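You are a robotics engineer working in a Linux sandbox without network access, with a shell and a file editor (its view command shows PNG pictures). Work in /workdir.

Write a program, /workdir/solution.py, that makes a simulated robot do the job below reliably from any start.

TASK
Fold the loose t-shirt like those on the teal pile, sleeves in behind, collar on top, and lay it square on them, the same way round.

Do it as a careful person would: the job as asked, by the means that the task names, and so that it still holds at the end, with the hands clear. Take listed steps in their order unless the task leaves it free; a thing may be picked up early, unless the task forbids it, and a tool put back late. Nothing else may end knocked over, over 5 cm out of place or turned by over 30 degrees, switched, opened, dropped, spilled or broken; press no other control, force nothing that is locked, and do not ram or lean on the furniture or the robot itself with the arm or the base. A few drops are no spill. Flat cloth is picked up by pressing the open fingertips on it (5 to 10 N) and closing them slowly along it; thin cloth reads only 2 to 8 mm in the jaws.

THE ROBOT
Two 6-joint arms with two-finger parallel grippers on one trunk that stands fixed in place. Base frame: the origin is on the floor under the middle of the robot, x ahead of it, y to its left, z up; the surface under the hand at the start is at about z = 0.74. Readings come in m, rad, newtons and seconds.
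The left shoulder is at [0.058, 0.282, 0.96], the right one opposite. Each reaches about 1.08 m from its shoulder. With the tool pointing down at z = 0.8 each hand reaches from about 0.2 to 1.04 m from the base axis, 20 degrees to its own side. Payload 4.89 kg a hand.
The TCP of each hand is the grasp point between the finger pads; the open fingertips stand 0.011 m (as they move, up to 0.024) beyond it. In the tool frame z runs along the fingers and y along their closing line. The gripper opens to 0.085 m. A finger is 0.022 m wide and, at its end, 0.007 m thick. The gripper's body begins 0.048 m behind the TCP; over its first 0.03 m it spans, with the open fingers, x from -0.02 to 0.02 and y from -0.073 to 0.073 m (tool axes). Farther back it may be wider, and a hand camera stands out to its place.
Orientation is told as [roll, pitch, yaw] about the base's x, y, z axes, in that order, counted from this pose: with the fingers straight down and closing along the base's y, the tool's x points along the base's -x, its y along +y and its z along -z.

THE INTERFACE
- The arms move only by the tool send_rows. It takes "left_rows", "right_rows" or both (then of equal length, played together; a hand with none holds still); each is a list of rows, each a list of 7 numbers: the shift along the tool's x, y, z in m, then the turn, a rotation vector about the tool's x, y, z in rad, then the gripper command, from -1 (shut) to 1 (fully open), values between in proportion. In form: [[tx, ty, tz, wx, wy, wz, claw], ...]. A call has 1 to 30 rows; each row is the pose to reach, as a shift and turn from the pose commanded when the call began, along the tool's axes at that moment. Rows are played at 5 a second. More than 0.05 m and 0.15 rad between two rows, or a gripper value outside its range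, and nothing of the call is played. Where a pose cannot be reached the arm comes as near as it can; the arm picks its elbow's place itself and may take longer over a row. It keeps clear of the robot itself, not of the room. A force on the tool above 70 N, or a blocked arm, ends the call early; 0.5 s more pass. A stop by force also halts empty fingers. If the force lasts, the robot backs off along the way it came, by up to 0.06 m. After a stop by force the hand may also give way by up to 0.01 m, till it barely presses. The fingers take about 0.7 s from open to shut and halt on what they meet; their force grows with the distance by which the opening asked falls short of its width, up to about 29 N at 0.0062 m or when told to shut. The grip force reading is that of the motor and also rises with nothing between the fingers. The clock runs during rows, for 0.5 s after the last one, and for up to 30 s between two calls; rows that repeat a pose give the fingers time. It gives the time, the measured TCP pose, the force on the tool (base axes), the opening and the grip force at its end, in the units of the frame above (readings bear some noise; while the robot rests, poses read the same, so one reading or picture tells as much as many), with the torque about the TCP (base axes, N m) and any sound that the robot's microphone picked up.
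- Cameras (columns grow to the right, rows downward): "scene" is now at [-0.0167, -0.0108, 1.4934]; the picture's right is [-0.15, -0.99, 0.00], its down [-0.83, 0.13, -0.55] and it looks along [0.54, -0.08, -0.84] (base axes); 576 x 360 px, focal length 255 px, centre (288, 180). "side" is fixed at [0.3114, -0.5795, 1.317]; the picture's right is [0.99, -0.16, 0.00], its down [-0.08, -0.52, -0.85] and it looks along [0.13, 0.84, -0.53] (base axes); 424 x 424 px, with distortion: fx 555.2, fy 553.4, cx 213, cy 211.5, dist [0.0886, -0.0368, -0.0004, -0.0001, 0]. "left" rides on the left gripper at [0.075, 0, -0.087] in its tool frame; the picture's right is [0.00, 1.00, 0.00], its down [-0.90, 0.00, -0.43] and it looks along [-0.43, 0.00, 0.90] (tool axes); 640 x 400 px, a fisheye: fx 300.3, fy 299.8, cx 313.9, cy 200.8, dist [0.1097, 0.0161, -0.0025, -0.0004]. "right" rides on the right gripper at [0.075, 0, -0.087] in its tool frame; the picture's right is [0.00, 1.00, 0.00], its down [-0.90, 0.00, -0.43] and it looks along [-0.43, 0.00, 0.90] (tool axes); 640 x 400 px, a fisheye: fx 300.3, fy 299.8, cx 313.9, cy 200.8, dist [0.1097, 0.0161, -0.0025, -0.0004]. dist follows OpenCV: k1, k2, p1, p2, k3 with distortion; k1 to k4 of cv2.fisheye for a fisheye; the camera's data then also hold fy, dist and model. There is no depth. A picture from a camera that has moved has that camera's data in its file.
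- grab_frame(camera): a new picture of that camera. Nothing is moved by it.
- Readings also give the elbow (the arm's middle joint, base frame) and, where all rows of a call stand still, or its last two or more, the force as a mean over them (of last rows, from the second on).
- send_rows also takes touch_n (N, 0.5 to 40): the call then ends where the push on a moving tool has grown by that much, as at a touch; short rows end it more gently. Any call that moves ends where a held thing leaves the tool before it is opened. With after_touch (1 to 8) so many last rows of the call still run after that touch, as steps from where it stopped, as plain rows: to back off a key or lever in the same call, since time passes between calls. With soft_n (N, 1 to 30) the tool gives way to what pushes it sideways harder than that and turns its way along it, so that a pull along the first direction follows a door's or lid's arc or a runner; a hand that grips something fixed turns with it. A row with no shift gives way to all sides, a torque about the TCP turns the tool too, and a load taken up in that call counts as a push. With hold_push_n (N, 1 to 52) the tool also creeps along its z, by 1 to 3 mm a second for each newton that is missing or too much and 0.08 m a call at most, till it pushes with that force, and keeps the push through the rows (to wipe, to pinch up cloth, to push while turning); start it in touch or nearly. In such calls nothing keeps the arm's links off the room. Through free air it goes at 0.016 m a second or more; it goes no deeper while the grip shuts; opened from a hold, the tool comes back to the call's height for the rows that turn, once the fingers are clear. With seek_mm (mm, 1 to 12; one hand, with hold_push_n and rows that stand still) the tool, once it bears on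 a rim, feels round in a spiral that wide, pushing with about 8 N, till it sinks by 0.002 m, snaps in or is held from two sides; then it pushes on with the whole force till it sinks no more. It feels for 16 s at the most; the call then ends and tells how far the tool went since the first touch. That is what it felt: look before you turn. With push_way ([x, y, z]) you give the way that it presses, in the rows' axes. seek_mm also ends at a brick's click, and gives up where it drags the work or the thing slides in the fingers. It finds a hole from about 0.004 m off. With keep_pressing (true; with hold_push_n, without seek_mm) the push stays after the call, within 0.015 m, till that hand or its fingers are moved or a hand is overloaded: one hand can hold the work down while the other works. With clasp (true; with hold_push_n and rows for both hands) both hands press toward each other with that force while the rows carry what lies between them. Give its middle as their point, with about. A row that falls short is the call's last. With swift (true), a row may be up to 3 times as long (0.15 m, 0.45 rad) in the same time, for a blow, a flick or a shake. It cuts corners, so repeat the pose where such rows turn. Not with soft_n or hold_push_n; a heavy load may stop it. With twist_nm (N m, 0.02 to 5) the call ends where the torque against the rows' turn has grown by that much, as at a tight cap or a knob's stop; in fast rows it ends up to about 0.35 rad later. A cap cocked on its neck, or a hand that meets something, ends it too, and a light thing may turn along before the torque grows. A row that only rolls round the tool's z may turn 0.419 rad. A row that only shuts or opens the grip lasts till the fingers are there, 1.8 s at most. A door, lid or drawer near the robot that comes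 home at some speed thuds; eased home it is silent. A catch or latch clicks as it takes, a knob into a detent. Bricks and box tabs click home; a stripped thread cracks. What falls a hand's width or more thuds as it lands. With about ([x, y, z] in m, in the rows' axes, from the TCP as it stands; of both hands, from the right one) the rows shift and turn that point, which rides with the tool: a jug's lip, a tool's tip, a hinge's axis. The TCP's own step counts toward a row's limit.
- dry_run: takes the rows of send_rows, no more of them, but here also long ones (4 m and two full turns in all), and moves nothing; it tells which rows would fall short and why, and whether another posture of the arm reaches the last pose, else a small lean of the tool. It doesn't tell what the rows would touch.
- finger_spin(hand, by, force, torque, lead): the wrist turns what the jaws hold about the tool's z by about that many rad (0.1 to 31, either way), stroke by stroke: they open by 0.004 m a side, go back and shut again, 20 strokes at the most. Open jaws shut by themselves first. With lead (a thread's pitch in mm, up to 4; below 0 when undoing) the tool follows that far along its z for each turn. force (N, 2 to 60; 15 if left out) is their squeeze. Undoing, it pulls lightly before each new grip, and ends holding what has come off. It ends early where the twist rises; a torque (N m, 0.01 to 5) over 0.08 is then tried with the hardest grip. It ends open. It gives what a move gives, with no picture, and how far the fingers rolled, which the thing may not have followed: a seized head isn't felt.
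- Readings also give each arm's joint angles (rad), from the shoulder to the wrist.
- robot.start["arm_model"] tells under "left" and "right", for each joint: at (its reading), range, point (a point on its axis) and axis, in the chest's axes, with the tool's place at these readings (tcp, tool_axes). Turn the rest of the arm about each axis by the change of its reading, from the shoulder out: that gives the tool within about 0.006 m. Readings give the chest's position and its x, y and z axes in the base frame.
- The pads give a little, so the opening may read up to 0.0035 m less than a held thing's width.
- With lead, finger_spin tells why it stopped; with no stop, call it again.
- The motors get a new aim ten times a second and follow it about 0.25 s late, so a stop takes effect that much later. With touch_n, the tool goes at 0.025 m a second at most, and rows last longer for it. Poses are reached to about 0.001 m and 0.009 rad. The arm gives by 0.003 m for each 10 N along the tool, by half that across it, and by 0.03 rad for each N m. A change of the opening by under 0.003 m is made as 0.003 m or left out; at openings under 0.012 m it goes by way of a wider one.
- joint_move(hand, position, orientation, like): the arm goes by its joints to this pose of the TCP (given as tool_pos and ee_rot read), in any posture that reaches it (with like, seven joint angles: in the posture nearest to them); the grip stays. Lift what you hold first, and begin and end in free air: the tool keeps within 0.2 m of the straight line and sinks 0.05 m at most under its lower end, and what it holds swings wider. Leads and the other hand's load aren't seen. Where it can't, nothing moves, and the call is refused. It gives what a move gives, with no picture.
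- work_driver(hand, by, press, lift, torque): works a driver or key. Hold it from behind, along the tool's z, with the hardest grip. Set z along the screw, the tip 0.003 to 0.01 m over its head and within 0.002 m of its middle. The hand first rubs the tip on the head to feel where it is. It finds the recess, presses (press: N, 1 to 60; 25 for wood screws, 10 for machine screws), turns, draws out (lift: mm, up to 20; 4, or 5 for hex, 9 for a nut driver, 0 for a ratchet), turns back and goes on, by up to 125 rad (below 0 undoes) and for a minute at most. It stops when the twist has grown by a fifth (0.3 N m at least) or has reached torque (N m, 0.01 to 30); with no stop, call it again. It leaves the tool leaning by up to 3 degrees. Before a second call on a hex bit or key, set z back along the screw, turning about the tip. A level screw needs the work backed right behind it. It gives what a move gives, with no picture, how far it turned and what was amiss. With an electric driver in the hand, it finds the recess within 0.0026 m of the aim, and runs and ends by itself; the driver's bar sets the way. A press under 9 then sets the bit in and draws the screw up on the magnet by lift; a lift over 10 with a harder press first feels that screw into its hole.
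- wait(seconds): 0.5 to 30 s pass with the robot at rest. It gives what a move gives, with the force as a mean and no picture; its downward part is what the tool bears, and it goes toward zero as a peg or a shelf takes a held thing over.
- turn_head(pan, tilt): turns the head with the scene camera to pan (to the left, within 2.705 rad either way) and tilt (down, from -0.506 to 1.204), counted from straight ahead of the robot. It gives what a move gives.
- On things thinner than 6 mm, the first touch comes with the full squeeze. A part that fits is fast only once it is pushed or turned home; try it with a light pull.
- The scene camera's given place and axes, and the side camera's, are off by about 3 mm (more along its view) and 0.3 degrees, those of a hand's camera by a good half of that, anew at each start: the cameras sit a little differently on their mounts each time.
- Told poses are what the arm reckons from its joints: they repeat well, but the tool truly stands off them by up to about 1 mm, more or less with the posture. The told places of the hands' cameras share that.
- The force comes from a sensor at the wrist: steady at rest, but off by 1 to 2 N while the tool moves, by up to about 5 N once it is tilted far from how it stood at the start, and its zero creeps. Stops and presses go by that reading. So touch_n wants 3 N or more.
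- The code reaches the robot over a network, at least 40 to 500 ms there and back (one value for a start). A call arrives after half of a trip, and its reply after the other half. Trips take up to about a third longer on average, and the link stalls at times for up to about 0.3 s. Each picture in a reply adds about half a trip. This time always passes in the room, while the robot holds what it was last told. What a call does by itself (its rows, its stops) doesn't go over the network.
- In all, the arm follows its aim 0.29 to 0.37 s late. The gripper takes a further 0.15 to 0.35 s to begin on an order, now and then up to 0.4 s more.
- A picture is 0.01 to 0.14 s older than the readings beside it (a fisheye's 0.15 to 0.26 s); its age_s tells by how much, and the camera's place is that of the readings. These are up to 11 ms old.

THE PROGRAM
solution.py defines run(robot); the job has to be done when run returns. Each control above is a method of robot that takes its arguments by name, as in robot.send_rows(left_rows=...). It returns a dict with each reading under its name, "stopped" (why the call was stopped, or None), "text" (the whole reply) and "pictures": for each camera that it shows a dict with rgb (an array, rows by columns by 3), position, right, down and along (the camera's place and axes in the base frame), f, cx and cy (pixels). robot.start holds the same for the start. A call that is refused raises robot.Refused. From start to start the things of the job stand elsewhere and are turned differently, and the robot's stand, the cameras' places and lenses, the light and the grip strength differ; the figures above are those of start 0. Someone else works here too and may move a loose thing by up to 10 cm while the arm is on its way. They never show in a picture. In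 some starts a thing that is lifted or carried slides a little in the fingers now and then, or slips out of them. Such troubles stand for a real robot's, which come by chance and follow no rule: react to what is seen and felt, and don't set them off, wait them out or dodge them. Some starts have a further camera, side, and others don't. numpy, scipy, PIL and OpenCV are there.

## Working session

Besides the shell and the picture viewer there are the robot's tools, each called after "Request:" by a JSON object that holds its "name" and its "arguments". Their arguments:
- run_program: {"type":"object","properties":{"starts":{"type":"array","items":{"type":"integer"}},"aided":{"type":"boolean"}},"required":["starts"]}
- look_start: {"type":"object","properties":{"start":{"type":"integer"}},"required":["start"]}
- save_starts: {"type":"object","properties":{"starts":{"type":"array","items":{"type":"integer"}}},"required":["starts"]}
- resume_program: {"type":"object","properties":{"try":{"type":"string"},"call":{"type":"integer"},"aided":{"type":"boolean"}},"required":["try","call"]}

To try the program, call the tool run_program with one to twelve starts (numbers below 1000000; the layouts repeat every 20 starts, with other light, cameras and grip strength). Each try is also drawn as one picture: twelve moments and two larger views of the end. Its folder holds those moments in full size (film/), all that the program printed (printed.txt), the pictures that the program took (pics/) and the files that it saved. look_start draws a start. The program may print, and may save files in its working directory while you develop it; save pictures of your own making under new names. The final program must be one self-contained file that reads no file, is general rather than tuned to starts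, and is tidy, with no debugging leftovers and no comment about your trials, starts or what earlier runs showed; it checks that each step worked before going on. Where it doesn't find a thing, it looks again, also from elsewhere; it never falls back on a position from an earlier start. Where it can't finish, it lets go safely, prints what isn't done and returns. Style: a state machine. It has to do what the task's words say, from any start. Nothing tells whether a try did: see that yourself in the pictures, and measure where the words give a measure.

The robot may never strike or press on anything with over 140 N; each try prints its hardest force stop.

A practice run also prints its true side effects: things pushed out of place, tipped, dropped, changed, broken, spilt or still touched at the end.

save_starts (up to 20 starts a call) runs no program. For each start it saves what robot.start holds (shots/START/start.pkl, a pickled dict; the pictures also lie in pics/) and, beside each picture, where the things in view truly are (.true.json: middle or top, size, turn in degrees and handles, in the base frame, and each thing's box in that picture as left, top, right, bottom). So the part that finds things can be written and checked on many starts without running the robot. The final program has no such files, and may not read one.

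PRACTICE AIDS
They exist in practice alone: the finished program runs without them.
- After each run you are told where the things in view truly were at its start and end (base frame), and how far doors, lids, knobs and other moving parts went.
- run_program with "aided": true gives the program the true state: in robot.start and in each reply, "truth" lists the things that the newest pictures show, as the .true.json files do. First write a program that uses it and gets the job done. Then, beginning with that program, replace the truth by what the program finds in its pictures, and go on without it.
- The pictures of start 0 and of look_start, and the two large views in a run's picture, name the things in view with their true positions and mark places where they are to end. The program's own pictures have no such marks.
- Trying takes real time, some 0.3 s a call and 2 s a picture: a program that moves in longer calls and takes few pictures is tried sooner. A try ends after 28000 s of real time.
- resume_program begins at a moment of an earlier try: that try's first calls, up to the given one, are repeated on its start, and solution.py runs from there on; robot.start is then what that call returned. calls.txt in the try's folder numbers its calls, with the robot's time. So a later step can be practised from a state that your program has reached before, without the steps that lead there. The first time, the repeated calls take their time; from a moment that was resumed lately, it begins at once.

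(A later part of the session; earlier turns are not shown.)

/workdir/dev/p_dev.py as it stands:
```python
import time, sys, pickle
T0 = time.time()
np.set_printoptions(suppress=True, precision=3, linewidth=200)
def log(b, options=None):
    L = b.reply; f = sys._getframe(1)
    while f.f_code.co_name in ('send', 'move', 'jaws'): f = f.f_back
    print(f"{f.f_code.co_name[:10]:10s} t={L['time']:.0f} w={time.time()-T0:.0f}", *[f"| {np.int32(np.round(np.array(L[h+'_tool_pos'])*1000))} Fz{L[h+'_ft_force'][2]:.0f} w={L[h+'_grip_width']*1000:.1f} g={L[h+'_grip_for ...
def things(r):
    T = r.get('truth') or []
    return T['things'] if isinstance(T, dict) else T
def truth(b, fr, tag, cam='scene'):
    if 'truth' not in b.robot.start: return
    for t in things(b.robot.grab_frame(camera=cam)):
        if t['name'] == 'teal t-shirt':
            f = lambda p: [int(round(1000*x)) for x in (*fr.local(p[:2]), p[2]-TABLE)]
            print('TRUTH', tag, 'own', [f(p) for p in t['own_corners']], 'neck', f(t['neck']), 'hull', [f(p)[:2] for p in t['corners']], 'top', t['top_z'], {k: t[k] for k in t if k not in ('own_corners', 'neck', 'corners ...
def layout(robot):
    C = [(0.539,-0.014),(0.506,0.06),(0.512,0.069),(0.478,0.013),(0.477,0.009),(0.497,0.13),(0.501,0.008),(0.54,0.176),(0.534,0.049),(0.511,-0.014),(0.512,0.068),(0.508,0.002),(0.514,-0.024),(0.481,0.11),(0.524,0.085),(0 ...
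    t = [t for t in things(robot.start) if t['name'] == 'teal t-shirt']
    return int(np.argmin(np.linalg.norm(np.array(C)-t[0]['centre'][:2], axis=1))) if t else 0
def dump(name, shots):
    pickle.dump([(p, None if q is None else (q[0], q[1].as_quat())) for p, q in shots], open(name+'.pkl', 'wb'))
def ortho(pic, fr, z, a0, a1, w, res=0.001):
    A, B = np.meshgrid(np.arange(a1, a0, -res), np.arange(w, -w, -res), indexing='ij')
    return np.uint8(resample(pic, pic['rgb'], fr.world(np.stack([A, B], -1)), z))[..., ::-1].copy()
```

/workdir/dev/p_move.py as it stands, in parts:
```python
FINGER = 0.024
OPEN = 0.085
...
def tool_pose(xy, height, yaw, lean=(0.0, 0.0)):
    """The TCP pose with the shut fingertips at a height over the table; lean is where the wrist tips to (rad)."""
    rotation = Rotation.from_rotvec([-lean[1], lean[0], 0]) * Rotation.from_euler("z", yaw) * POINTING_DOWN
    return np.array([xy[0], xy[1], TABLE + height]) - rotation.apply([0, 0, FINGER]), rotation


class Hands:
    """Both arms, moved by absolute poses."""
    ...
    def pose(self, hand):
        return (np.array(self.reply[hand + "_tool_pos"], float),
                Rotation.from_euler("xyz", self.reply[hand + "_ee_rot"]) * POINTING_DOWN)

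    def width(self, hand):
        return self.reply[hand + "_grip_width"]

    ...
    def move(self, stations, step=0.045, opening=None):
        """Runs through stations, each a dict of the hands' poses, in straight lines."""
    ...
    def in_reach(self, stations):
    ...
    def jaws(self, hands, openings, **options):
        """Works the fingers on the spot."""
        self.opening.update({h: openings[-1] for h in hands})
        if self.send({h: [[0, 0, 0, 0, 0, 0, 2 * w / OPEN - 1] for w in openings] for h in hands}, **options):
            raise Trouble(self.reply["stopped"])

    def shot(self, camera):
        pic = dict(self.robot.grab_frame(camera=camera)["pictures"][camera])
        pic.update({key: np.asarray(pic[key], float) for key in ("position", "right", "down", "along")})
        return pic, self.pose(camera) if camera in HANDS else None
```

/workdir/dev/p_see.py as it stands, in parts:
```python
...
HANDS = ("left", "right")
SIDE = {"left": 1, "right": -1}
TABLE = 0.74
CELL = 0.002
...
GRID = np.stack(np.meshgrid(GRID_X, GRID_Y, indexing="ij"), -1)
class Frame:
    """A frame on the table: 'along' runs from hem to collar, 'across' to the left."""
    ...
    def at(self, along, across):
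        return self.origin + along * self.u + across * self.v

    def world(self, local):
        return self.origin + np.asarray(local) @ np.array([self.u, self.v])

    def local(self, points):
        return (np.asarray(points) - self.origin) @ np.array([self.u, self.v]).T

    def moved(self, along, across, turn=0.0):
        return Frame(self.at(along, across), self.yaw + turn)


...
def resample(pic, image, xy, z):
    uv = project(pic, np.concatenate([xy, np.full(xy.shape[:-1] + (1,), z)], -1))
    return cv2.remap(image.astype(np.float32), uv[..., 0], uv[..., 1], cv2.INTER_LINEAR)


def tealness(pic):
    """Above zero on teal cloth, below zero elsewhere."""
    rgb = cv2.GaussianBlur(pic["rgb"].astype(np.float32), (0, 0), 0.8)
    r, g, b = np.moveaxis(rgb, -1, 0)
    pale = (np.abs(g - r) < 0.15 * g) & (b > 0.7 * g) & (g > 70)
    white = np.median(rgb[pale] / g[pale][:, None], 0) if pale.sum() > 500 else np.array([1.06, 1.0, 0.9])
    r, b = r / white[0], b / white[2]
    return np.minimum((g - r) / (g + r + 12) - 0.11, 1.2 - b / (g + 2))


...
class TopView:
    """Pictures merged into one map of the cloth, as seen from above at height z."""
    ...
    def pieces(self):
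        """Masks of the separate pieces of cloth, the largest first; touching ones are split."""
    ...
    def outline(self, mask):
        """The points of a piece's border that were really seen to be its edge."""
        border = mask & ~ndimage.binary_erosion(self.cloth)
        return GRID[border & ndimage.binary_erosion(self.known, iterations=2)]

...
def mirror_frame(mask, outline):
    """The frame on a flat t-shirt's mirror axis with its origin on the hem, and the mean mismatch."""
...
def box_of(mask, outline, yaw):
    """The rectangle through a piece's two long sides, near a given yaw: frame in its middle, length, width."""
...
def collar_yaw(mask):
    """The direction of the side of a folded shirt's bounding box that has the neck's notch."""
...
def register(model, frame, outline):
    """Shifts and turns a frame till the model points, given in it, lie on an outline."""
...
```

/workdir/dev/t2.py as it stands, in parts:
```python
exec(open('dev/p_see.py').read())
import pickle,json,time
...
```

```bash
cd /workdir; python3 - <<'E'
s=open('dev/p_see.py').read()
s=s.replace("1.2 - b / (g + 2)","1.13 - b / (g + 2)")
s+='''

def top_height(shots, frame):
    """The height over the table at which two pictures of a folded shirt's middle agree best."""
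    patch = frame.world(np.stack(np.meshgrid(*2 * [np.arange(-0.06, 0.06, CELL / 2)]), -1))

    def agreement(height):
        views = [resample(pic, pic["rgb"][..., 0], patch, TABLE + height).ravel() for pic, _ in shots]
        return np.corrcoef(views)[0, 1]

    return max(np.arange(0.0, 0.16, 0.001), key=agreement)
'''
open('dev/p_see.py','w').write(s)
E
cat > dev/e8.py <<'E'


def pair(frame, along, apart, height, leans=(0, 0, 0, 0)):
    return {h: tool_pose(frame.at(along, SIDE[h] * apart), height, frame.yaw - SIDE[h] * np.pi / 2,
                         -back * frame.u + SIDE[h] * out * frame.v) for h, back, out in zip(HANDS, leans[:2], leans[2:])}

def nearest(view, xy):
    return min(view.pieces(), key=lambda m: np.linalg.norm(GRID[m].mean(0) - xy))

def survey(b, frame, along, apart, name, z=0.744):
    low = min(b.pose(h)[0][2] for h in HANDS) - TABLE - FINGER
    f2 = Frame(np.minimum(frame.at(along, 0), [0.64, 0.2]), frame.yaw)
    b.move([pair(f2, 0, apart, hh) for hh in (min(low, 0.285), 0.285)], opening=OPEN)
    shots = [b.shot(h) for h in HANDS]; dump(name, shots)
    view = TopView(shots, z)
    mask = nearest(view, frame.at(along, 0))
    print('survey', name, 'area', round(mask.sum()*CELL**2, 4), 'whole', view.whole(mask))
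    return mask, view.outline(mask)

def look_down(b, frame, name):
    shots = []
    back = min(0, 0.66 - frame.at(0.08, 0)[0])
    for along in (0.0, 0.08):
        b.move([{'right': tool_pose(frame.at(along + back, 0.058), 0.29, frame.yaw + np.pi / 2, 0.14 * frame.v)}], opening=OPEN)
        shots.append(b.shot('right'))
    dump(name, shots)
    H = top_height(shots, frame)
    view = TopView(shots, TABLE + H - 0.01); m = nearest(view, frame.origin)
    pf, L, W = box_of(m, view.outline(m), collar_yaw(m))
    return pf, L, W, H, view.whole(m), shots

def pinch(b, spots, yaws, W, F, n, name):
    b.move([{h: tool_pose(spots[h], 0.06, yaws[h]) for h in spots}], opening=W)
    dump(name, [b.shot(h) for h in HANDS])
    b.move([{h: tool_pose(spots[h], 0.012, yaws[h]) for h in spots}])
    b.jaws(spots, [W] * 6, hold_push_n=F)
    b.jaws(spots, list(np.linspace(W, 0.012, n + 1)[1:]) + [0], hold_push_n=F)
    print('grip', name, [(round(b.width(h) * 1000, 1), b.reply[h + '_grip_force']) for h in HANDS])

def side_fold(b, fr, s, f, top, over, tilt):
    o = s * fr.v
    near, far = ('right', 'left') if s > 0 else ('left', 'right')
    pts = {near: fr.at(0.02, s * f), far: fr.at(top - 0.022, s * f)}
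    pinch(b, pts, {h: fr.yaw for h in HANDS}, 0.033, 7, 3, 'hover%d' % s)
    pts[near] = pts[near] - 0.002 * fr.u; pts[far] = pts[far] + 0.002 * fr.u
    way = lambda L: [{h: tool_pose(pts[h] + y * o, z, fr.yaw, a * tilt * o) for h in HANDS} for y, z, a in L]
    b.move(way([(-0.01, 0.03, 0), (-0.06, 0.11, 0), (-0.15, 0.17, 0), (-0.13, 0.14, 0), (-0.07, 0.07, 0.5), (-0.03, 0.03, 1), (over, 0.008, 1)]), step=0.025)
    print('held', [(round(b.width(h) * 1000, 1), b.reply[h + '_grip_force']) for h in HANDS])
    b.jaws(HANDS, [0.02])
    b.move(way([(over + 0.012, 0.035, 1), (over + 0.01, 0.14, 0)]), step=0.03)

FAR = [(0.2, 0.2, 0.1, 0.1), (0.5, 0.2, 0.15, 0.05), (0.8, 0.2, 0.15, 0), (0.8, 0.2, 0.3, 0), (0.8, 0.3, 0.5, 0)]
NEAR = [(0, 0, 0.1, 0.1), (-0.1, -0.2, 0.15, 0.1), (-0.25, -0.3, 0.15, 0.15), (-0.2, -0.4, 0.3, 0), (-0.4, -0.4, 0.15, 0.1), (-0.2, -0.55, 0.3, 0), (-0.4, -0.55, 0.3, 0)]
def run(robot):
    b = Hands(robot); k = layout(robot)
    W, inset = [(0.06, 0.022), (0.06, 0.029), (0.05, 0.029)][k % 3]; F = 10; tilt = 0.15
    print('PARAM', k, W, inset)
    sc = b.shot('scene')
    view = TopView([sc], 0.743); m = view.pieces()[0]
    fr, _ = mirror_frame(m, view.outline(m))
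    view = TopView([sc], 0.775); m = view.pieces()[1]
    pf = Frame(GRID[m].mean(0), collar_yaw(m))
    def pile(name):
        p, L, Wd, H, whole, _ = look_down(b, pf, name)
        t = max([t for t in things(robot.grab_frame(camera='right')) if 'folded' in t['name']], key=lambda t: t['centre'][2])
        tf = Frame(t['centre'][:2], np.radians(t['yaw'] + 90))
        print('pile', whole, np.round(1000 * tf.local(p.at(-L / 2, 0))), round(np.degrees(p.yaw - tf.yaw), 1), np.round([L, Wd, H], 3))
        return p, L, Wd, H, tf
    pf, PL, PW, H, tf = pile('pile')
    mask, ol = survey(b, fr, 0.23, 0.13, 'flat')
    fr, err = mirror_frame(mask, ol); model = fr.local(ol); truth(b, fr, 'flat')
    f = 0.088
    top = np.median(model[(np.abs(np.abs(model[:, 1]) - f) < 0.005) & (model[:, 0] > 0.2), 0])
    side_fold(b, fr, 1, f, top, 0.014, tilt)
    mask, ol = survey(b, fr, 0.23, 0.13, 'one')
    fr, d = register(model[model[:, 1] < 0.04], fr, ol); truth(b, fr, 'one')
    side_fold(b, fr, -1, f, top, 0.012, tilt)
    b.move([pair(Frame(np.minimum(fr.at(0.23, 0), [0.64, 0.2]), fr.yaw), 0, 0.13, 0.16)])
    pf, PL, PW, H, tf = pile('pile2')
    mask, ol = survey(b, fr, 0.23, 0.10, 'strip', 0.746)
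    sf, L, Wd = box_of(mask, ol, fr.yaw); sf = sf.moved(-L / 2, 0); print('strip', np.round([L, Wd], 3)); truth(b, sf, 'strip')
    lat = Wd / 2 - inset; s = L - PL - 0.011; x1 = W / 2 - 0.007
    e = pf.moved(-PL / 2, 0); te = tf.moved(-0.1145, 0)
    hang = pair(sf, s, lat, 0.29, (max(0.1, (sf.at(s, 0)[0] - 0.6) / 0.25),) * 2 + (0.1, 0.1))
    def stations(far, near, L):
        return [pair(e, x1 + x, lat, H + z, np.array(far) * w + np.array(near) * (1 - w)) for x, z, w in L]
    LAY = ((0.255, 0.25, 1), (0.25, 0.205, 1), (0.18, 0.15, 0.7), (0.092, 0.08, 0.3), (0.032, 0.034, 0), (0, 0.014, 0))
    AWAY = ((0.008, 0.055, 0), (0.08, 0.11, 0.25), (0.16, 0.19, 0.7))
    far = next(c for c in FAR if b.in_reach([hang] + stations(c, c, LAY[:2])))
    near = next(c for c in NEAR if b.in_reach([hang] + stations(far, c, LAY + AWAY)))
    print('leans', far, near)
    pinch(b, {h: sf.at(s, SIDE[h] * lat) for h in HANDS}, {h: sf.yaw - SIDE[h] * np.pi / 2 for h in HANDS}, W, F, int((W - 0.012) / 0.0065), 'hover0')
    b.move([pair(sf, s, lat, 0.1), hang], step=0.025); dump('hang', [b.shot(h) for h in HANDS]); truth(b, sf, 'hang', 'right')
    way = stations(far, near, LAY)
    b.move(way[:1], step=0.025); dump('over', [b.shot(h) for h in HANDS])
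    b.move(way[1:], step=0.02); truth(b, te, 'laid', 'left')
    print('held', [(round(b.width(h) * 1000, 1), b.reply[h + '_grip_force']) for h in HANDS])
    b.jaws(HANDS, [0.028])
    b.move(stations(far, near, AWAY), step=0.03)
    b.move([{'left': tool_pose((0.5, 0.1), 0.27, -1.2)}], opening=OPEN)
    p, L, Wd, H2, whole, sh = look_down(b, pf, 'end'); print('end', whole, np.round(1000 * te.local(p.at(-L / 2, 0))), round(np.degrees(p.yaw - tf.yaw), 1), np.round([L, Wd, H2], 3))
    truth(b, te, 'end', 'right')
    o = ortho(sh[0][0], tf, TABLE + H + 0.018, -0.15, 0.15, 0.15); cv2.rectangle(o, (150 - 95, 150 - 114), (150 + 95, 150 + 114), (0, 0, 255)); cv2.imwrite('end.png', o)
    b.move([{'left': tool_pose(pf.at(0, 0.24), 0.09, pf.yaw + np.pi / 2 - np.pi, 0.9 * pf.v)}])
    cv2.imwrite('low.png', b.shot('left')[0]['rgb'][..., ::-1])
E
sed -i 's/^def log(b, options=None):/def log(b, options=None):\n    if not b.reply["stopped"]: return/' dev/p_dev.py
sed -i '/dry:.*# DEV/d' dev/p_move.py
sed -i "s/print('   !!', self.reply\['text'\].replace('\\\\n', ' \/ '))/print('   !!', self.reply['text'].replace('\\\\n', ' \/ ')[-330:])/" dev/p_move.py; grep -n '!!' dev/p_move.py
python3 - <<'E'
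s=open('/workdir/dev/p_dev.py').read()
a=s.index("            print('TRUTH'"); b=s.index("def layout")
s=s[:a]+"""            LOG.write(f"TRUTH {tag} own {[f(p) for p in t['own_corners']]} neck {f(t['neck'])} hull {[f(p)[:2] for p in t['corners']]} top {t['top_z']} {t['lies_open']}\\n"); LOG.flush()
"""+s[b:]
s=s.replace("T0 = time.time()","T0 = time.time()\nLOG = open('log.txt', 'a'); _print = print\ndef print(*a, **k):\n    _print(*a, file=LOG, flush=True)")
open('/workdir/dev/p_dev.py','w').write(s)
E
cat dev/p_see.py dev/p_move.py dev/p_dev.py dev/e8.py > solution.py; python3 -m py_compile solution.py; rm -f log.txt
```

```text
62:                print('   !!', self.reply['text'].replace('\n', ' / ')[-330:])  # DEV
```

Request:
{"name": "run_program", "arguments": {"starts": [20,21,22,24,25,26,27,30,32,35,37,38], "aided": true}}

```text
start 20: the program ran to its end; ended at 115 s after 71 calls; force stops 0; side effects: none; picture: runs/011_start20/film.png
truly, at the start (base frame, m): teal t-shirt middle [0.539, -0.014, 0.742], its own corners (two of the hem, then the upper outer ends) [[0.309, 0.154, 0.742], [0.306, -0.179, 0.742], [0.652, -0.267, 0.743], [0.656, 0.237, 0.743]], the middle of its top edge [0.742, -0.015, 0.742], 100% lying open; folded teal t-shirt middle [0.374, -0.401, 0.771], turned -61.0 degrees; folded teal t-shirt middle [0.376, -0.393, 0.75], turned -63.0 degrees
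truly, at the end (base frame, m): teal t-shirt middle [0.365, -0.407, 0.79], its own corners (two of the hem, then the upper outer ends) [[0.421, -0.336, 0.786], [0.465, -0.417, 0.79], [0.373, -0.343, 0.8], [0.404, -0.387, 0.79]], the middle of its top edge [0.464, -0.349, 0.783], 27% lying open; folded teal t-shirt middle [0.417, -0.381, 0.771], turned -65.0 degrees; folded teal t-shirt middle [0.417, -0.375, 0.75], turned -68.0 degrees
truly, parts that move: brown mailer left inner wall turns from 90 (shut) to 0 (open) degrees: 0 at the start, 0 to 0 on the way, 0 at the end; brown mailer left wall top turns from 90 (shut) to 0 (open) degrees: 0 at the start, 0 to 0 on the way, 0 at the end; brown mailer left outer wall turns from 90 (shut) to 0 (open) degrees: -0 at the start, -0 to -0 on the way, -0 at the end; brown mailer left front ear turns from 90 (shut) to 0 (open) degrees: -0 at the start, -0 to -0 on the way, -0 at the end

start 21: the program ran to its end; ended at 114 s after 71 calls; force stops 0; side effects: none; picture: runs/011_start21/film.png
truly, at the start (base frame, m): teal t-shirt middle [0.506, 0.06, 0.742], its own corners (two of the hem, then the upper outer ends) [[0.255, 0.195, 0.742], [0.298, -0.135, 0.742], [0.653, -0.175, 0.743], [0.587, 0.325, 0.743]], the middle of its top edge [0.707, 0.086, 0.742], 100% lying open; folded teal t-shirt middle [0.366, -0.332, 0.771], turned -118.0 degrees; folded teal t-shirt middle [0.374, -0.329, 0.75], turned -120.0 degrees
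truly, at the end (base frame, m): teal t-shirt middle [0.347, -0.32, 0.792], its own corners (two of the hem, then the upper outer ends) [[0.422, -0.339, 0.784], [0.398, -0.386, 0.786], [0.426, -0.301, 0.801], [0.391, -0.387, 0.788]], the middle of its top edge [0.454, -0.371, 0.783], 29% lying open; folded teal t-shirt middle [0.386, -0.343, 0.771], turned -118.0 degrees; folded teal t-shirt middle [0.393, -0.34, 0.75], turned -121.0 degrees

start 22: the program ran to its end; ended at 132 s after 71 calls; force stops 0; side effects: none; picture: runs/011_start22/film.png
truly, at the start (base frame, m): teal t-shirt middle [0.512, 0.069, 0.742], its own corners (two of the hem, then the upper outer ends) [[0.251, 0.184, 0.742], [0.321, -0.142, 0.742], [0.676, -0.153, 0.743], [0.571, 0.34, 0.743]], the middle of its top edge [0.71, 0.112, 0.742], 100% lying open; folded teal t-shirt middle [0.492, -0.442, 0.771], turned -99.0 degrees; folded teal t-shirt middle [0.498, -0.437, 0.75], turned -102.0 degrees
truly, at the end (base frame, m): teal t-shirt middle [0.481, -0.436, 0.794], its own corners (two of the hem, then the upper outer ends) [[0.58, -0.421, 0.788], [0.567, -0.5, 0.785], [0.541, -0.399, 0.799], [0.524, -0.454, 0.786]], the middle of its top edge [0.594, -0.452, 0.783], 28% lying open; folded teal t-shirt middle [0.488, -0.442, 0.771], turned -100.0 degrees; folded teal t-shirt middle [0.497, -0.437, 0.75], turned -102.0 degrees
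truly, parts that move: brown mailer left inner wall turns from 90 (shut) to 0 (open) degrees: 0 at the start, 0 to 0 on the way, 0 at the end; brown mailer left wall top turns from 90 (shut) to 0 (open) degrees: 0 at the start, 0 to 0 on the way, 0 at the end; brown mailer left outer wall turns from 90 (shut) to 0 (open) degrees: -0 at the start, -0 to -0 on the way, -0 at the end; brown mailer left back ear turns from 90 (shut) to 0 (open) degrees: 0 at the start, 0 to 0 on the way, 0 at the end; brown mailer left lid wing turns from 90 (shut) to 0 (open) degrees: 0 at the start, 0 to 0 on the way, 0 at the end

start 24: the program ran to its end; ended at 113 s after 71 calls; force stops 0; side effects: shirt pile was pushed out of place; picture: runs/011_start24/film.png
truly, at the start (base frame, m): teal t-shirt middle [0.477, 0.009, 0.742], its own corners (two of the hem, then the upper outer ends) [[0.213, 0.118, 0.742], [0.29, -0.206, 0.742], [0.647, -0.209, 0.743], [0.53, 0.281, 0.743]], the middle of its top edge [0.674, 0.056, 0.742], 100% lying open; folded teal t-shirt middle [0.385, -0.423, 0.771], turned -79.0 degrees; folded teal t-shirt middle [0.389, -0.416, 0.75], turned -82.0 degrees
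truly, at the end (base frame, m): teal t-shirt middle [0.373, -0.427, 0.786], its own corners (two of the hem, then the upper outer ends) [[0.429, -0.377, 0.786], [0.457, -0.452, 0.788], [0.41, -0.369, 0.797], [0.428, -0.411, 0.789]], the middle of its top edge [0.49, -0.401, 0.783], 28% lying open; folded teal t-shirt middle [0.437, -0.41, 0.771], turned -82.0 degrees; folded teal t-shirt middle [0.44, -0.404, 0.75], turned -85.0 degrees
truly, parts that move: brown mailer left inner wall turns from 90 (shut) to 0 (open) degrees: 0 at the start, 0 to 0 on the way, 0 at the end; brown mailer left wall top turns from 90 (shut) to 0 (open) degrees: 0 at the start, 0 to 0 on the way, 0 at the end; brown mailer left outer wall turns from 90 (shut) to 0 (open) degrees: -0 at the start, -0 to -0 on the way, -0 at the end; brown mailer left back ear turns from 90 (shut) to 0 (open) degrees: 0 at the start, 0 to 0 on the way, 0 at the end

start 25: the program ran to its end; ended at 123 s after 70 calls; force stops 0; side effects: none; picture: runs/011_start25/film.png
truly, at the start (base frame, m): teal t-shirt middle [0.497, 0.13, 0.742], its own corners (two of the hem, then the upper outer ends) [[0.283, 0.319, 0.742], [0.25, -0.013, 0.742], [0.585, -0.131, 0.743], [0.636, 0.37, 0.743]], the middle of its top edge [0.699, 0.111, 0.742], 100% lying open; folded teal t-shirt middle [0.459, -0.355, 0.771], turned -56.0 degrees; folded teal t-shirt middle [0.461, -0.347, 0.75], turned -59.0 degrees
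truly, at the end (base frame, m): teal t-shirt middle [0.449, -0.353, 0.791], its own corners (two of the hem, then the upper outer ends) [[0.491, -0.275, 0.786], [0.525, -0.345, 0.785], [0.459, -0.277, 0.799], [0.525, -0.334, 0.783]], the middle of its top edge [0.547, -0.284, 0.783], 29% lying open; folded teal t-shirt middle [0.492, -0.332, 0.771], turned -57.0 degrees; folded teal t-shirt middle [0.492, -0.325, 0.75], turned -60.0 degrees
truly, parts that move: brown mailer left inner wall turns from 90 (shut) to 0 (open) degrees: 0 at the start, 0 to 0 on the way, 0 at the end; brown mailer left wall top turns from 90 (shut) to 0 (open) degrees: 0 at the start, 0 to 0 on the way, 0 at the end; brown mailer left outer wall turns from 90 (shut) to 0 (open) degrees: -0 at the start, -0 to -0 on the way, -0 at the end; brown mailer left back ear turns from 90 (shut) to 0 (open) degrees: 0 at the start, 0 to 0 on the way, 0 at the end; brown mailer left front ear turns from 90 (shut) to 0 (open) degrees: -0 at the start, -0 to -0 on the way, -0 at the end; brown mailer left lid wing turns from 90 (shut) to 0 (open) degrees: 0 at the start, 0 to 0 on the way, 0 at the end

start 26: the program ran to its end; ended at 126 s after 72 calls; force stops 0; side effects: none; picture: runs/011_start26/film.png
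truly, at the start (base frame, m): teal t-shirt middle [0.501, 0.008, 0.742], its own corners (two of the hem, then the upper outer ends) [[0.244, 0.131, 0.742], [0.302, -0.196, 0.742], [0.657, -0.22, 0.742], [0.57, 0.277, 0.743]], the middle of its top edge [0.701, 0.044, 0.742], 100% lying open; folded teal t-shirt middle [0.353, -0.385, 0.771], turned -112.0 degrees; folded teal t-shirt middle [0.36, -0.382, 0.75], turned -115.0 degrees
truly, at the end (base frame, m): teal t-shirt middle [0.345, -0.379, 0.794], its own corners (two of the hem, then the upper outer ends) [[0.433, -0.38, 0.786], [0.41, -0.455, 0.786], [0.4, -0.359, 0.799], [0.384, -0.437, 0.792]], the middle of its top edge [0.451, -0.424, 0.783], 28% lying open; folded teal t-shirt middle [0.359, -0.381, 0.75], turned -115.0 degrees; folded teal t-shirt middle [0.349, -0.385, 0.771], turned -113.0 degrees
truly, parts that move: brown mailer left inner wall turns from 90 (shut) to 0 (open) degrees: 0 at the start, 0 to 0 on the way, 0 at the end; brown mailer left wall top turns from 90 (shut) to 0 (open) degrees: 0 at the start, 0 to 0 on the way, 0 at the end

start 27: the program crashed; ended at 64 s after 30 calls; force stops 0; side effects: class shirt is still touched; picture: runs/011_start27/film.png
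truly, at the start (base frame, m): teal t-shirt middle [0.54, 0.176, 0.742], its own corners (two of the hem, then the upper outer ends) [[0.278, 0.29, 0.742], [0.349, -0.036, 0.742], [0.706, -0.046, 0.743], [0.598, 0.447, 0.743]], the middle of its top edge [0.738, 0.22, 0.742], 100% lying open; folded teal t-shirt middle [0.475, -0.292, 0.771], turned -70.0 degrees; folded teal t-shirt middle [0.478, -0.285, 0.75], turned -72.0 degrees
truly, at the end (base frame, m): teal t-shirt middle [0.528, 0.214, 0.782], its own corners (two of the hem, then the upper outer ends) [[0.299, 0.2, 0.742], [0.303, 0.138, 0.803], [0.653, 0.131, 0.741], [0.654, 0.174, 0.742]], the middle of its top edge [0.725, 0.253, 0.786], 38% lying open
Traceback (most recent call last):
  File "solution.py", line 375, in run
    side_fold(b, fr, -1, f, top, 0.012, tilt)
    ~~~~~~~~~^^^^^^^^^^^^^^^^^^^^^^^^^^^^^^^^
  File "solution.py", line 345, in side_fold
    b.move(way([(-0.01, 0.03, 0), (-0.06, 0.11, 0), (-0.15, 0.17, 0), (-0.13, 0.14, 0), (-0.07, 0.07, 0.5), (-0.03, 0.03, 1), (over, 0.008, 1)]), step=0.025)
    ~~~~~~^^^^^^^^^^^^^^^^^^^^^^^^^^^^^^^^^^^^^^^^^^^^^^^^^^^^^^^^^^^^^^^^^^^^^^^^^^^^^^^^^^^^^^^^^^^^^^^^^^^^^^^^^^^^^^^^^^^^^^^^^^^^^^^^^^^^^^^^^^^^^^^^^^^
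  File "solution.py", line 248, in move
    raise Trouble(stopped or "an arm fell short of its goal")
<run_path>.Trouble: an arm fell short of its goal

start 30: the program ran to its end; ended at 140 s after 71 calls; force stops 0; side effects: none; picture: runs/011_start30/film.png
truly, at the start (base frame, m): teal t-shirt middle [0.512, 0.068, 0.742], its own corners (two of the hem, then the upper outer ends) [[0.244, 0.163, 0.742], [0.338, -0.157, 0.742], [0.688, -0.142, 0.741], [0.552, 0.343, 0.742]], the middle of its top edge [0.706, 0.124, 0.742], 100% lying open; folded teal t-shirt middle [0.392, -0.406, 0.771], turned -54.0 degrees; folded teal t-shirt middle [0.393, -0.398, 0.75], turned -57.0 degrees
truly, at the end (base frame, m): teal t-shirt middle [0.379, -0.414, 0.796], its own corners (two of the hem, then the upper outer ends) [[0.415, -0.337, 0.786], [0.442, -0.4, 0.797], [0.39, -0.338, 0.801], [0.411, -0.39, 0.786]], the middle of its top edge [0.475, -0.348, 0.783], 27% lying open; folded teal t-shirt middle [0.39, -0.409, 0.771], turned -55.0 degrees; folded teal t-shirt middle [0.392, -0.399, 0.75], turned -57.0 degrees
truly, parts that move: brown mailer left inner wall turns from 90 (shut) to 0 (open) degrees: 0 at the start, 0 to 0 on the way, 0 at the end; brown mailer left wall top turns from 90 (shut) to 0 (open) degrees: 0 at the start, 0 to 0 on the way, 0 at the end; brown mailer left outer wall turns from 90 (shut) to 0 (open) degrees: -0 at the start, -0 to -0 on the way, -0 at the end; brown mailer left back ear turns from 90 (shut) to 0 (open) degrees: 0 at the start, 0 to 0 on the way, 0 at the end; brown mailer left front ear turns from 90 (shut) to 0 (open) degrees: -0 at the start, -0 to -0 on the way, -0 at the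 end

start 32: the program ran to its end; ended at 118 s after 71 calls; force stops 0; side effects: none; picture: runs/011_start32/film.png
truly, at the start (base frame, m): teal t-shirt middle [0.514, -0.024, 0.742], its own corners (two of the hem, then the upper outer ends) [[0.276, 0.133, 0.742], [0.29, -0.2, 0.742], [0.64, -0.271, 0.743], [0.614, 0.232, 0.741]], the middle of its top edge [0.717, -0.015, 0.742], 100% lying open; folded teal t-shirt middle [0.365, -0.353, 0.771], turned -62.0 degrees; folded teal t-shirt middle [0.367, -0.345, 0.75], turned -65.0 degrees
truly, at the end (base frame, m): teal t-shirt middle [0.352, -0.366, 0.79], its own corners (two of the hem, then the upper outer ends) [[0.4, -0.309, 0.783], [0.454, -0.397, 0.783], [0.375, -0.303, 0.808], [0.423, -0.38, 0.788]], the middle of its top edge [0.454, -0.316, 0.783], 28% lying open; folded teal t-shirt middle [0.397, -0.337, 0.771], turned -64.0 degrees; folded teal t-shirt middle [0.398, -0.33, 0.75], turned -67.0 degrees
truly, parts that move: brown mailer left inner wall turns from 90 (shut) to 0 (open) degrees: 0 at the start, 0 to 0 on the way, 0 at the end; brown mailer left wall top turns from 90 (shut) to 0 (open) degrees: 0 at the start, 0 to 0 on the way, 0 at the end; brown mailer left outer wall turns from 90 (shut) to 0 (open) degrees: -0 at the start, -0 to -0 on the way, -0 at the end; brown mailer left front ear turns from 90 (shut) to 0 (open) degrees: -0 at the start, -0 to -0 on the way, -0 at the end

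start 35: the program ran to its end; ended at 132 s after 69 calls; force stops 0; side effects: none; picture: runs/011_start35/film.png
truly, at the start (base frame, m): teal t-shirt middle [0.504, 0.043, 0.742], its own corners (two of the hem, then the upper outer ends) [[0.266, 0.201, 0.742], [0.279, -0.132, 0.742], [0.628, -0.204, 0.743], [0.609, 0.3, 0.743]], the middle of its top edge [0.707, 0.051, 0.742], 100% lying open; folded teal t-shirt middle [0.562, -0.34, 0.771], turned -61.0 degrees; folded teal t-shirt middle [0.564, -0.332, 0.75], turned -64.0 degrees
truly, at the end (base frame, m): teal t-shirt middle [0.555, -0.341, 0.795], its own corners (two of the hem, then the upper outer ends) [[0.616, -0.268, 0.785], [0.651, -0.329, 0.79], [0.573, -0.28, 0.802], [0.604, -0.306, 0.788]], the middle of its top edge [0.659, -0.29, 0.783], 28% lying open; folded teal t-shirt middle [0.56, -0.342, 0.771], turned -61.0 degrees; folded teal t-shirt middle [0.563, -0.332, 0.75], turned -64.0 degrees
truly, parts that move: brown mailer left inner wall turns from 90 (shut) to 0 (open) degrees: 0 at the start, 0 to 0 on the way, 0 at the end; brown mailer left wall top turns from 90 (shut) to 0 (open) degrees: 0 at the start, 0 to 0 on the way, 0 at the end; brown mailer left back ear turns from 90 (shut) to 0 (open) degrees: 0 at the start, 0 to 0 on the way, 0 at the end; brown mailer left outer wall turns from 90 (shut) to 0 (open) degrees: -0 at the start, -0 to -0 on the way, -0 at the end; brown mailer left lid wing turns from 90 (shut) to 0 (open) degrees: 0 at the start, 0 to 0 on the way, 0 at the end

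start 37: the program ran to its end; ended at 123 s after 72 calls; force stops 0; side effects: none; picture: runs/011_start37/film.png
truly, at the start (base frame, m): teal t-shirt middle [0.526, 0.066, 0.742], its own corners (two of the hem, then the upper outer ends) [[0.291, 0.228, 0.742], [0.298, -0.105, 0.742], [0.646, -0.184, 0.743], [0.636, 0.321, 0.743]], the middle of its top edge [0.729, 0.07, 0.742], 100% lying open; folded teal t-shirt middle [0.364, -0.437, 0.771], turned -119.0 degrees
truly, at the end (base frame, m): teal t-shirt middle [0.357, -0.432, 0.793], its own corners (two of the hem, then the upper outer ends) [[0.443, -0.441, 0.787], [0.407, -0.52, 0.786], [0.43, -0.438, 0.802], [0.407, -0.459, 0.794]], the middle of its top edge [0.454, -0.494, 0.783], 30% lying open; folded teal t-shirt middle [0.361, -0.436, 0.771], turned -120.0 degrees; folded teal t-shirt middle [0.371, -0.434, 0.75], turned -122.0 degrees; bead tin middle [0.36, -0.705, 0.749], turned -82.0 degrees
truly, parts that move: brown mailer left inner wall turns from 90 (shut) to 0 (open) degrees: 0 at the start, 0 to 0 on the way, 0 at the end; brown mailer left wall top turns from 90 (shut) to 0 (open) degrees: 0 at the start, 0 to 0 on the way, 0 at the end; brown mailer left back ear turns from 90 (shut) to 0 (open) degrees: 0 at the start, 0 to 0 on the way, 0 at the end; brown mailer left outer wall turns from 90 (shut) to 0 (open) degrees: -0 at the start, -0 to -0 on the way, -0 at the end; brown mailer left front ear turns from 90 (shut) to 0 (open) degrees: -0 at the start, -0 to -0 on the way, -0 at the end

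start 38: the program crashed; ended at 0 s after 1 calls; force stops 0; side effects: none; picture: runs/011_start38/film.png
truly, at the start (base frame, m): teal t-shirt middle [0.633, 0.099, 0.742], its own corners (two of the hem, then the upper outer ends) [[0.381, 0.233, 0.742], [0.426, -0.097, 0.742], [0.781, -0.136, 0.743], [0.713, 0.364, 0.743]], the middle of its top edge [0.834, 0.126, 0.742], 100% lying open; folded teal t-shirt middle [0.543, -0.336, 0.771], turned -93.0 degrees; folded teal t-shirt middle [0.549, -0.331, 0.75], turned -96.0 degrees
truly, at the end (base frame, m): teal t-shirt middle [0.633, 0.099, 0.742], its own corners (two of the hem, then the upper outer ends) [[0.381, 0.233, 0.742], [0.426, -0.097, 0.742], [0.781, -0.136, 0.743], [0.713, 0.364, 0.743]], the middle of its top edge [0.834, 0.126, 0.742], 100% lying open; folded teal t-shirt middle [0.543, -0.336, 0.771], turned -93.0 degrees; folded teal t-shirt middle [0.549, -0.331, 0.75], turned -96.0 degrees
Traceback (most recent call last):
  File "solution.py", line 359, in run
    view = TopView([sc], 0.775); m = view.pieces()[1]
                                     ~~~~~~~~~~~~~^^^
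IndexError: list index out of range
```

```bash
cd /workdir; for k in 20 21 24 25 32 22 26 30 35 37; do echo == $k; grep -E "^(PARAM|leans|pile|end|strip|grip hover0|TRUTH (laid|end))" runs/011_start$k/log.txt | cut -c1-220; done; tail -4 runs/011_start27/log.txt | cut -c1-400
```

```text
== 20
PARAM 0 0.06 0.022
pile True [-116.   -1.] 0.3 [0.229 0.184 0.024]
pile True [-117.   -1.] 0.4 [0.228 0.183 0.025]
strip [0.44  0.174]
leans (0.2, 0.2, 0.1, 0.1) (-0.25, -0.3, 0.15, 0.15)
grip hover0 [(7.6, 15.7), (9.2, 26.8)]
TRUTH laid own [[172, 38, 46], [174, -55, 49], [127, 53, 60], [134, 1, 50]] neck [205, 7, 43] hull [[17, 85], [19, -90], [208, -81], [198, 94]] top 0.817 0.25
end True [19. -4.] 0.2 [0.246 0.18  0.062]
TRUTH end own [[187, 34, 46], [186, -58, 50], [142, 51, 60], [148, -2, 50]] neck [218, 2, 43] hull [[19, 81], [17, -85], [218, -86], [214, 90]] top 0.817 0.27
== 21
PARAM 1 0.06 0.029
pile True [-119.   -5.] 0.8 [0.234 0.187 0.022]
pile True [-114.   -4.] 0.8 [0.229 0.183 0.031]
strip [0.445 0.163]
leans (0.2, 0.2, 0.1, 0.1) (-0.25, -0.3, 0.15, 0.15)
grip hover0 [(7.6, 23.2), (8.4, 15.7)]
TRUTH laid own [[163, 20, 44], [163, -34, 46], [148, 55, 61], [157, -37, 48]] neck [204, 4, 45] hull [[17, -83], [197, -95], [188, 104], [11, 78]] top 0.816 0.25
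end True [-7. -3.] 1.7 [0.253 0.189 0.056]
TRUTH end own [[167, 20, 44], [168, -33, 46], [153, 56, 61], [162, -37, 48]] neck [211, 7, 43] hull [[-8, -83], [205, -93], [193, 105], [-8, 79]] top 0.816 0.29
== 24
PARAM 4 0.06 0.029
pile True [-115.    0.] 0.1 [0.232 0.187 0.021]
pile True [-119.   -0.] 0.3 [0.236 0.189 0.015]
strip [0.446 0.177]
leans (0.2, 0.2, 0.1, 0.1) (-0.25, -0.3, 0.15, 0.15)
grip hover0 [(7.6, 26.0), (7.2, 26.7)]
TRUTH laid own [[154, 36, 46], [166, -44, 48], [137, 48, 57], [146, 3, 49]] neck [209, 1, 43] hull [[9, 79], [10, -89], [212, -85], [188, 98]] top 0.811 0.26
end True [281.   4.] -178.7 [0.263 0.193 0.049]
TRUTH end own [[166, 37, 46], [180, -42, 48], [149, 48, 57], [159, 4, 49]] neck [222, 2, 43] hull [[6, 76], [23, -89], [226, -84], [199, 99]] top 0.811 0.28
== 25
PARAM 5 0.05 0.029
pile True [-113.    3.] 0.0 [0.228 0.182 0.03 ]
pile True [-116.    3.] 0.1 [0.231 0.185 0.025]
strip [0.445 0.161]
leans (0.2, 0.2, 0.1, 0.1) (-0.1, -0.2, 0.15, 0.1)
grip hover0 [(6.1, 22.9), (7.2, 27.1)]
TRUTH laid own [[172, 44, 46], [160, -33, 45], [145, 61, 60], [166, -24, 43]] neck [213, 5, 43] hull [[12, 90], [9, -80], [210, -86], [201, 95]] top 0.816 0.27
end True [14.  8.] 1.1 [0.246 0.187 0.062]
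TRUTH end own [[186, 48, 46], [175, -29, 45], [158, 65, 59], [181, -19, 43]] neck [227, 10, 43] hull [[15, 88], [8, -79], [226, -81], [213, 100]] top 0.818 0.29
== 32
PARAM 12 0.06 0.022
pile True [-115.   -2.] 0.2 [0.224 0.18  0.034]
pile True [-117.   -3.] 0.2 [0.228 0.182 0.029]
strip [0.444 0.17 ]
leans (0.2, 0.2, 0.1, 0.1) (-0.25, -0.3, 0.15, 0.15)
grip hover0 [(7.5, 20.7), (8.5, 23.9)]
TRUTH laid own [[152, 29, 43], [162, -72, 44], [130, 43, 69], [141, -46, 48]] neck [194, -2, 44] hull [[11, 84], [12, -86], [190, -101], [187, 94]] top 0.818 0.26
end True [ 6. -9.] 0.3 [0.248 0.189 0.062]
TRUTH end own [[166, 22, 43], [172, -81, 43], [147, 39, 68], [153, -51, 48]] neck [210, -9, 43] hull [[8, 85], [6, -85], [200, -108], [208, 88]] top 0.817 0.28
== 22
PARAM 2 0.05 0.029
pile True [-114.    1.] -0.4 [0.226 0.181 0.032]
pile True [-114.    1.] -0.3 [0.226 0.181 0.032]
strip [0.444 0.165]
leans (0.8, 0.2, 0.15, 0) (0, 0, 0.1, 0.1)
grip hover0 [(8.4, 17.1), (7.9, 11.0)]
TRUTH laid own [[198, 35, 49], [198, -44, 46], [155, 51, 59], [149, -7, 47]] neck [218, 6, 44] hull [[17, -85], [209, -93], [206, 105], [12, 78]] top 0.815 0.26
end True [-5.  3.] 0.4 [0.232 0.185 0.064]
TRUTH end own [[198, 35, 48], [198, -46, 45], [156, 50, 59], [148, -7, 46]] neck [217, 6, 43] hull [[1, -77], [209, -94], [206, 105], [2, 80]] top 0.818 0.28
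== 26
PARAM 6 0.06 0.022
pile True [-114.    3.] 0.1 [0.228 0.183 0.029]
pile True [-113.    3.] 0.2 [0.227 0.181 0.032]
strip [0.444 0.162]
leans (0.5, 0.2, 0.15, 0.05) (-0.25, -0.3, 0.15, 0.15)
grip hover0 [(7.2, 22.4), (7.6, 24.3)]
TRUTH laid own [[186, 36, 47], [194, -44, 46], [147, 42, 59], [162, -37, 52]] neck [220, 1, 43] hull [[26, -82], [218, -85], [207, 100], [19, 83]] top 0.818 0.26
end True [-1.  3.] 1.9 [0.233 0.182 0.064]
TRUTH end own [[187, 35, 46], [194, -44, 46], [148, 42, 59], [163, -37, 52]] neck [220, 1, 43] hull [[9, -81], [218, -86], [207, 99], [10, 86]] top 0.818 0.28
== 30
PARAM 10 0.06 0.029
pile True [-115.    2.] -0.3 [0.227 0.182 0.031]
pile True [-114.    2.] -0.4 [0.225 0.181 0.033]
strip [0.442 0.165]
leans (0.2, 0.2, 0.1, 0.1) (-0.25, -0.3, 0.15, 0.15)
grip hover0 [(8.0, 23.1), (7.1, 21.0)]
TRUTH laid own [[174, 43, 46], [158, -24, 58], [153, 56, 62], [139, 2, 46]] neck [216, -1, 43] hull [[21, 82], [18, -85], [213, -88], [212, 88]] top 0.818 0.25
end True [-5.  4.] -0.8 [0.232 0.173 0.069]
TRUTH end own [[174, 42, 46], [158, -25, 57], [153, 56, 61], [139, 2, 46]] neck [216, -2, 43] hull [[10, 83], [-1, -84], [214, -88], [212, 87]] top 0.82 0.27
== 35
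PARAM 15 0.06 0.022
pile True [-111.   -0.] -0.3 [0.224 0.18  0.033]
pile True [-111.   -0.] -0.3 [0.225 0.18  0.032]
strip [0.446 0.169]
leans (0.2, 0.2, 0.1, 0.1) (0, 0, 0.1, 0.1)
grip hover0 [(8.0, 23.0), (8.0, 25.0)]
TRUTH laid own [[196, 37, 46], [197, -32, 52], [151, 47, 62], [167, 10, 48]] neck [223, -3, 43] hull [[27, 87], [24, -86], [218, -93], [212, 93]] top 0.818 0.27
end True [ 6. -1.] -0.9 [0.229 0.181 0.065]
TRUTH end own [[197, 37, 45], [198, -34, 50], [153, 47, 62], [168, 9, 48]] neck [224, -3, 43] hull [[12, 83], [13, -86], [218, -94], [213, 93]] top 0.819 0.28
== 37
PARAM 17 0.05 0.029
pile True [-113.    1.] -0.2 [0.225 0.181 0.035]
pile True [-113.    1.] -0.1 [0.226 0.181 0.035]
strip [0.445 0.178]
leans (0.5, 0.2, 0.15, 0.05) (-0.25, -0.3, 0.15, 0.15)
grip hover0 [(6.3, 20.9), (7.2, 19.9)]
TRUTH laid own [[186, 35, 47], [192, -51, 47], [171, 32, 62], [162, 2, 54]] neck [220, -5, 43] hull [[18, -88], [212, -98], [201, 111], [20, 88]] top 0.812 0.29
end True [2. 0.] 0.9 [0.231 0.196 0.065]
TRUTH end own [[186, 35, 47], [192, -52, 46], [173, 31, 62], [163, 2, 54]] neck [221, -6, 43] hull [[10, -90], [213, -99], [201, 108], [6, 84]] top 0.812 0.3
survey one area 0.1178 whole True
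TRUTH one own [[0, 43, 2], [-7, -164, 2], [338, -258, 2], [342, -58, 1]] neck [429, -6, 2] hull [[4, 89], [-7, -164], [338, -258], [417, 80]] top 0.768 0.79
grip hover-1 [(4.7, 7.4), (4.0, 10.1)]
   !!  the shoulder); short by 0.012 m and 0.0 rad) / left joints allow a turn about the tool's z of: [3.665, -2.269] / right joints allow a turn about the tool's z of: [2.618, -3.316] / chest position: [-0.0004, 0.0, 0.96] / chest axes: [[1.0, 0.0001, 0.0], [-0.0001, 1.0, -0.0001], [0.0, 0.0001, 1.0]] / head pan, tilt: [0.358, 0.977]
```

```bash
cd /workdir; python3 - <<'E'
import cv2,numpy as np,os
ims=[]
for k in (20,21,24,25,32,22,26,30,35,37):
    im=cv2.imread(f'runs/011_start{k}/end.png')[:300,:300]; lo=cv2.imread(f'runs/011_start{k}/low.png')[40:240,170:470]
    im=np.vstack([im,lo]); cv2.putText(im,str(k),(5,20),0,0.7,(0,0,255),2); ims.append(im)
cv2.imwrite('pics/m.png',np.vstack([np.hstack(ims[:5]),np.hstack(ims[5:])]))
E
```

```text
(no output)
```

View /workdir/pics/m.png

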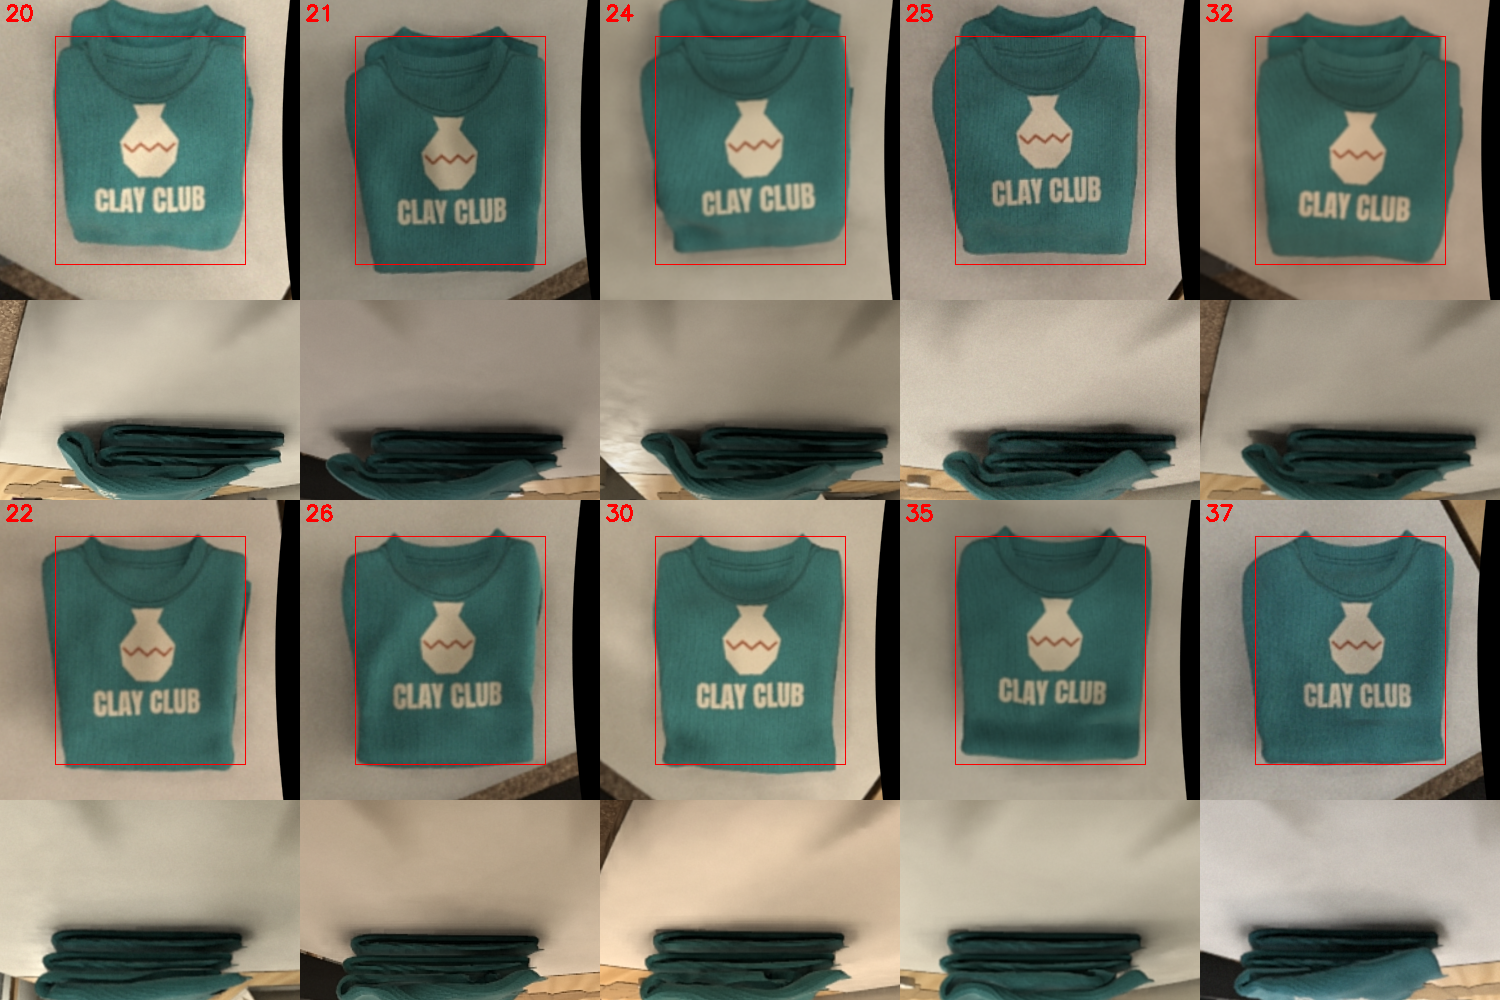

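```bash
cd /workdir; for k in 20 24 25 32 37 35; do grep -E "grab_frame" runs/011_start$k/calls.txt | head -4 | tr '\n' ' ' | cut -c1-300; python3 -c "
import json,glob
print([json.load(open(f)).get('age_s') for f in sorted(glob.glob('runs/011_start$k/pics/*right.json'))[1:3]])"; done; head -8 runs/011_start24/calls.txt | cut -c1-150; python3 - <<'E'
exec(open('dev/p_see.py').read())
import json
rgb=cv2.imread('runs/011_start38/pics/001_scene.png')[...,::-1]
pic=json.load(open('runs/011_start38/pics/001_scene.json')); pic['rgb']=rgb
t=tealness(pic)
cv2.imwrite('pics/m.png',np.hstack([rgb[...,::-1],np.uint8(np.repeat(np.clip(128+t*1200,0,255)[...,None],3,2))]))
E
```

```text
1 0.1 s grab_frame 3 4.7 s grab_frame 5 6.2 s grab_frame 6 6.9 s grab_frame 
[0.235, 0.216]
1 0.1 s grab_frame 3 4.1 s grab_frame 5 5.5 s grab_frame 6 6.1 s grab_frame 
[0.23, 0.254]
1 0.2 s grab_frame 3 5.0 s grab_frame 5 6.6 s grab_frame 6 7.4 s grab_frame 
[0.259, 0.237]
1 0.1 s grab_frame 3 4.7 s grab_frame 5 6.2 s grab_frame 6 6.9 s grab_frame 
[0.194, 0.183]
1 0.2 s grab_frame 3 3.7 s grab_frame 5 5.8 s grab_frame 6 6.7 s grab_frame 
[0.229, 0.23]
1 0.3 s grab_frame 3 5.2 s grab_frame 5 7.3 s grab_frame 6 8.4 s grab_frame 
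[0.225, 0.222]
1 0.1 s grab_frame
2 4.0 s send_rows
3 4.1 s grab_frame
4 5.4 s send_rows
5 5.5 s grab_frame
6 6.1 s grab_frame
7 9.4 s send_rows
8 9.5 s grab_frame
```

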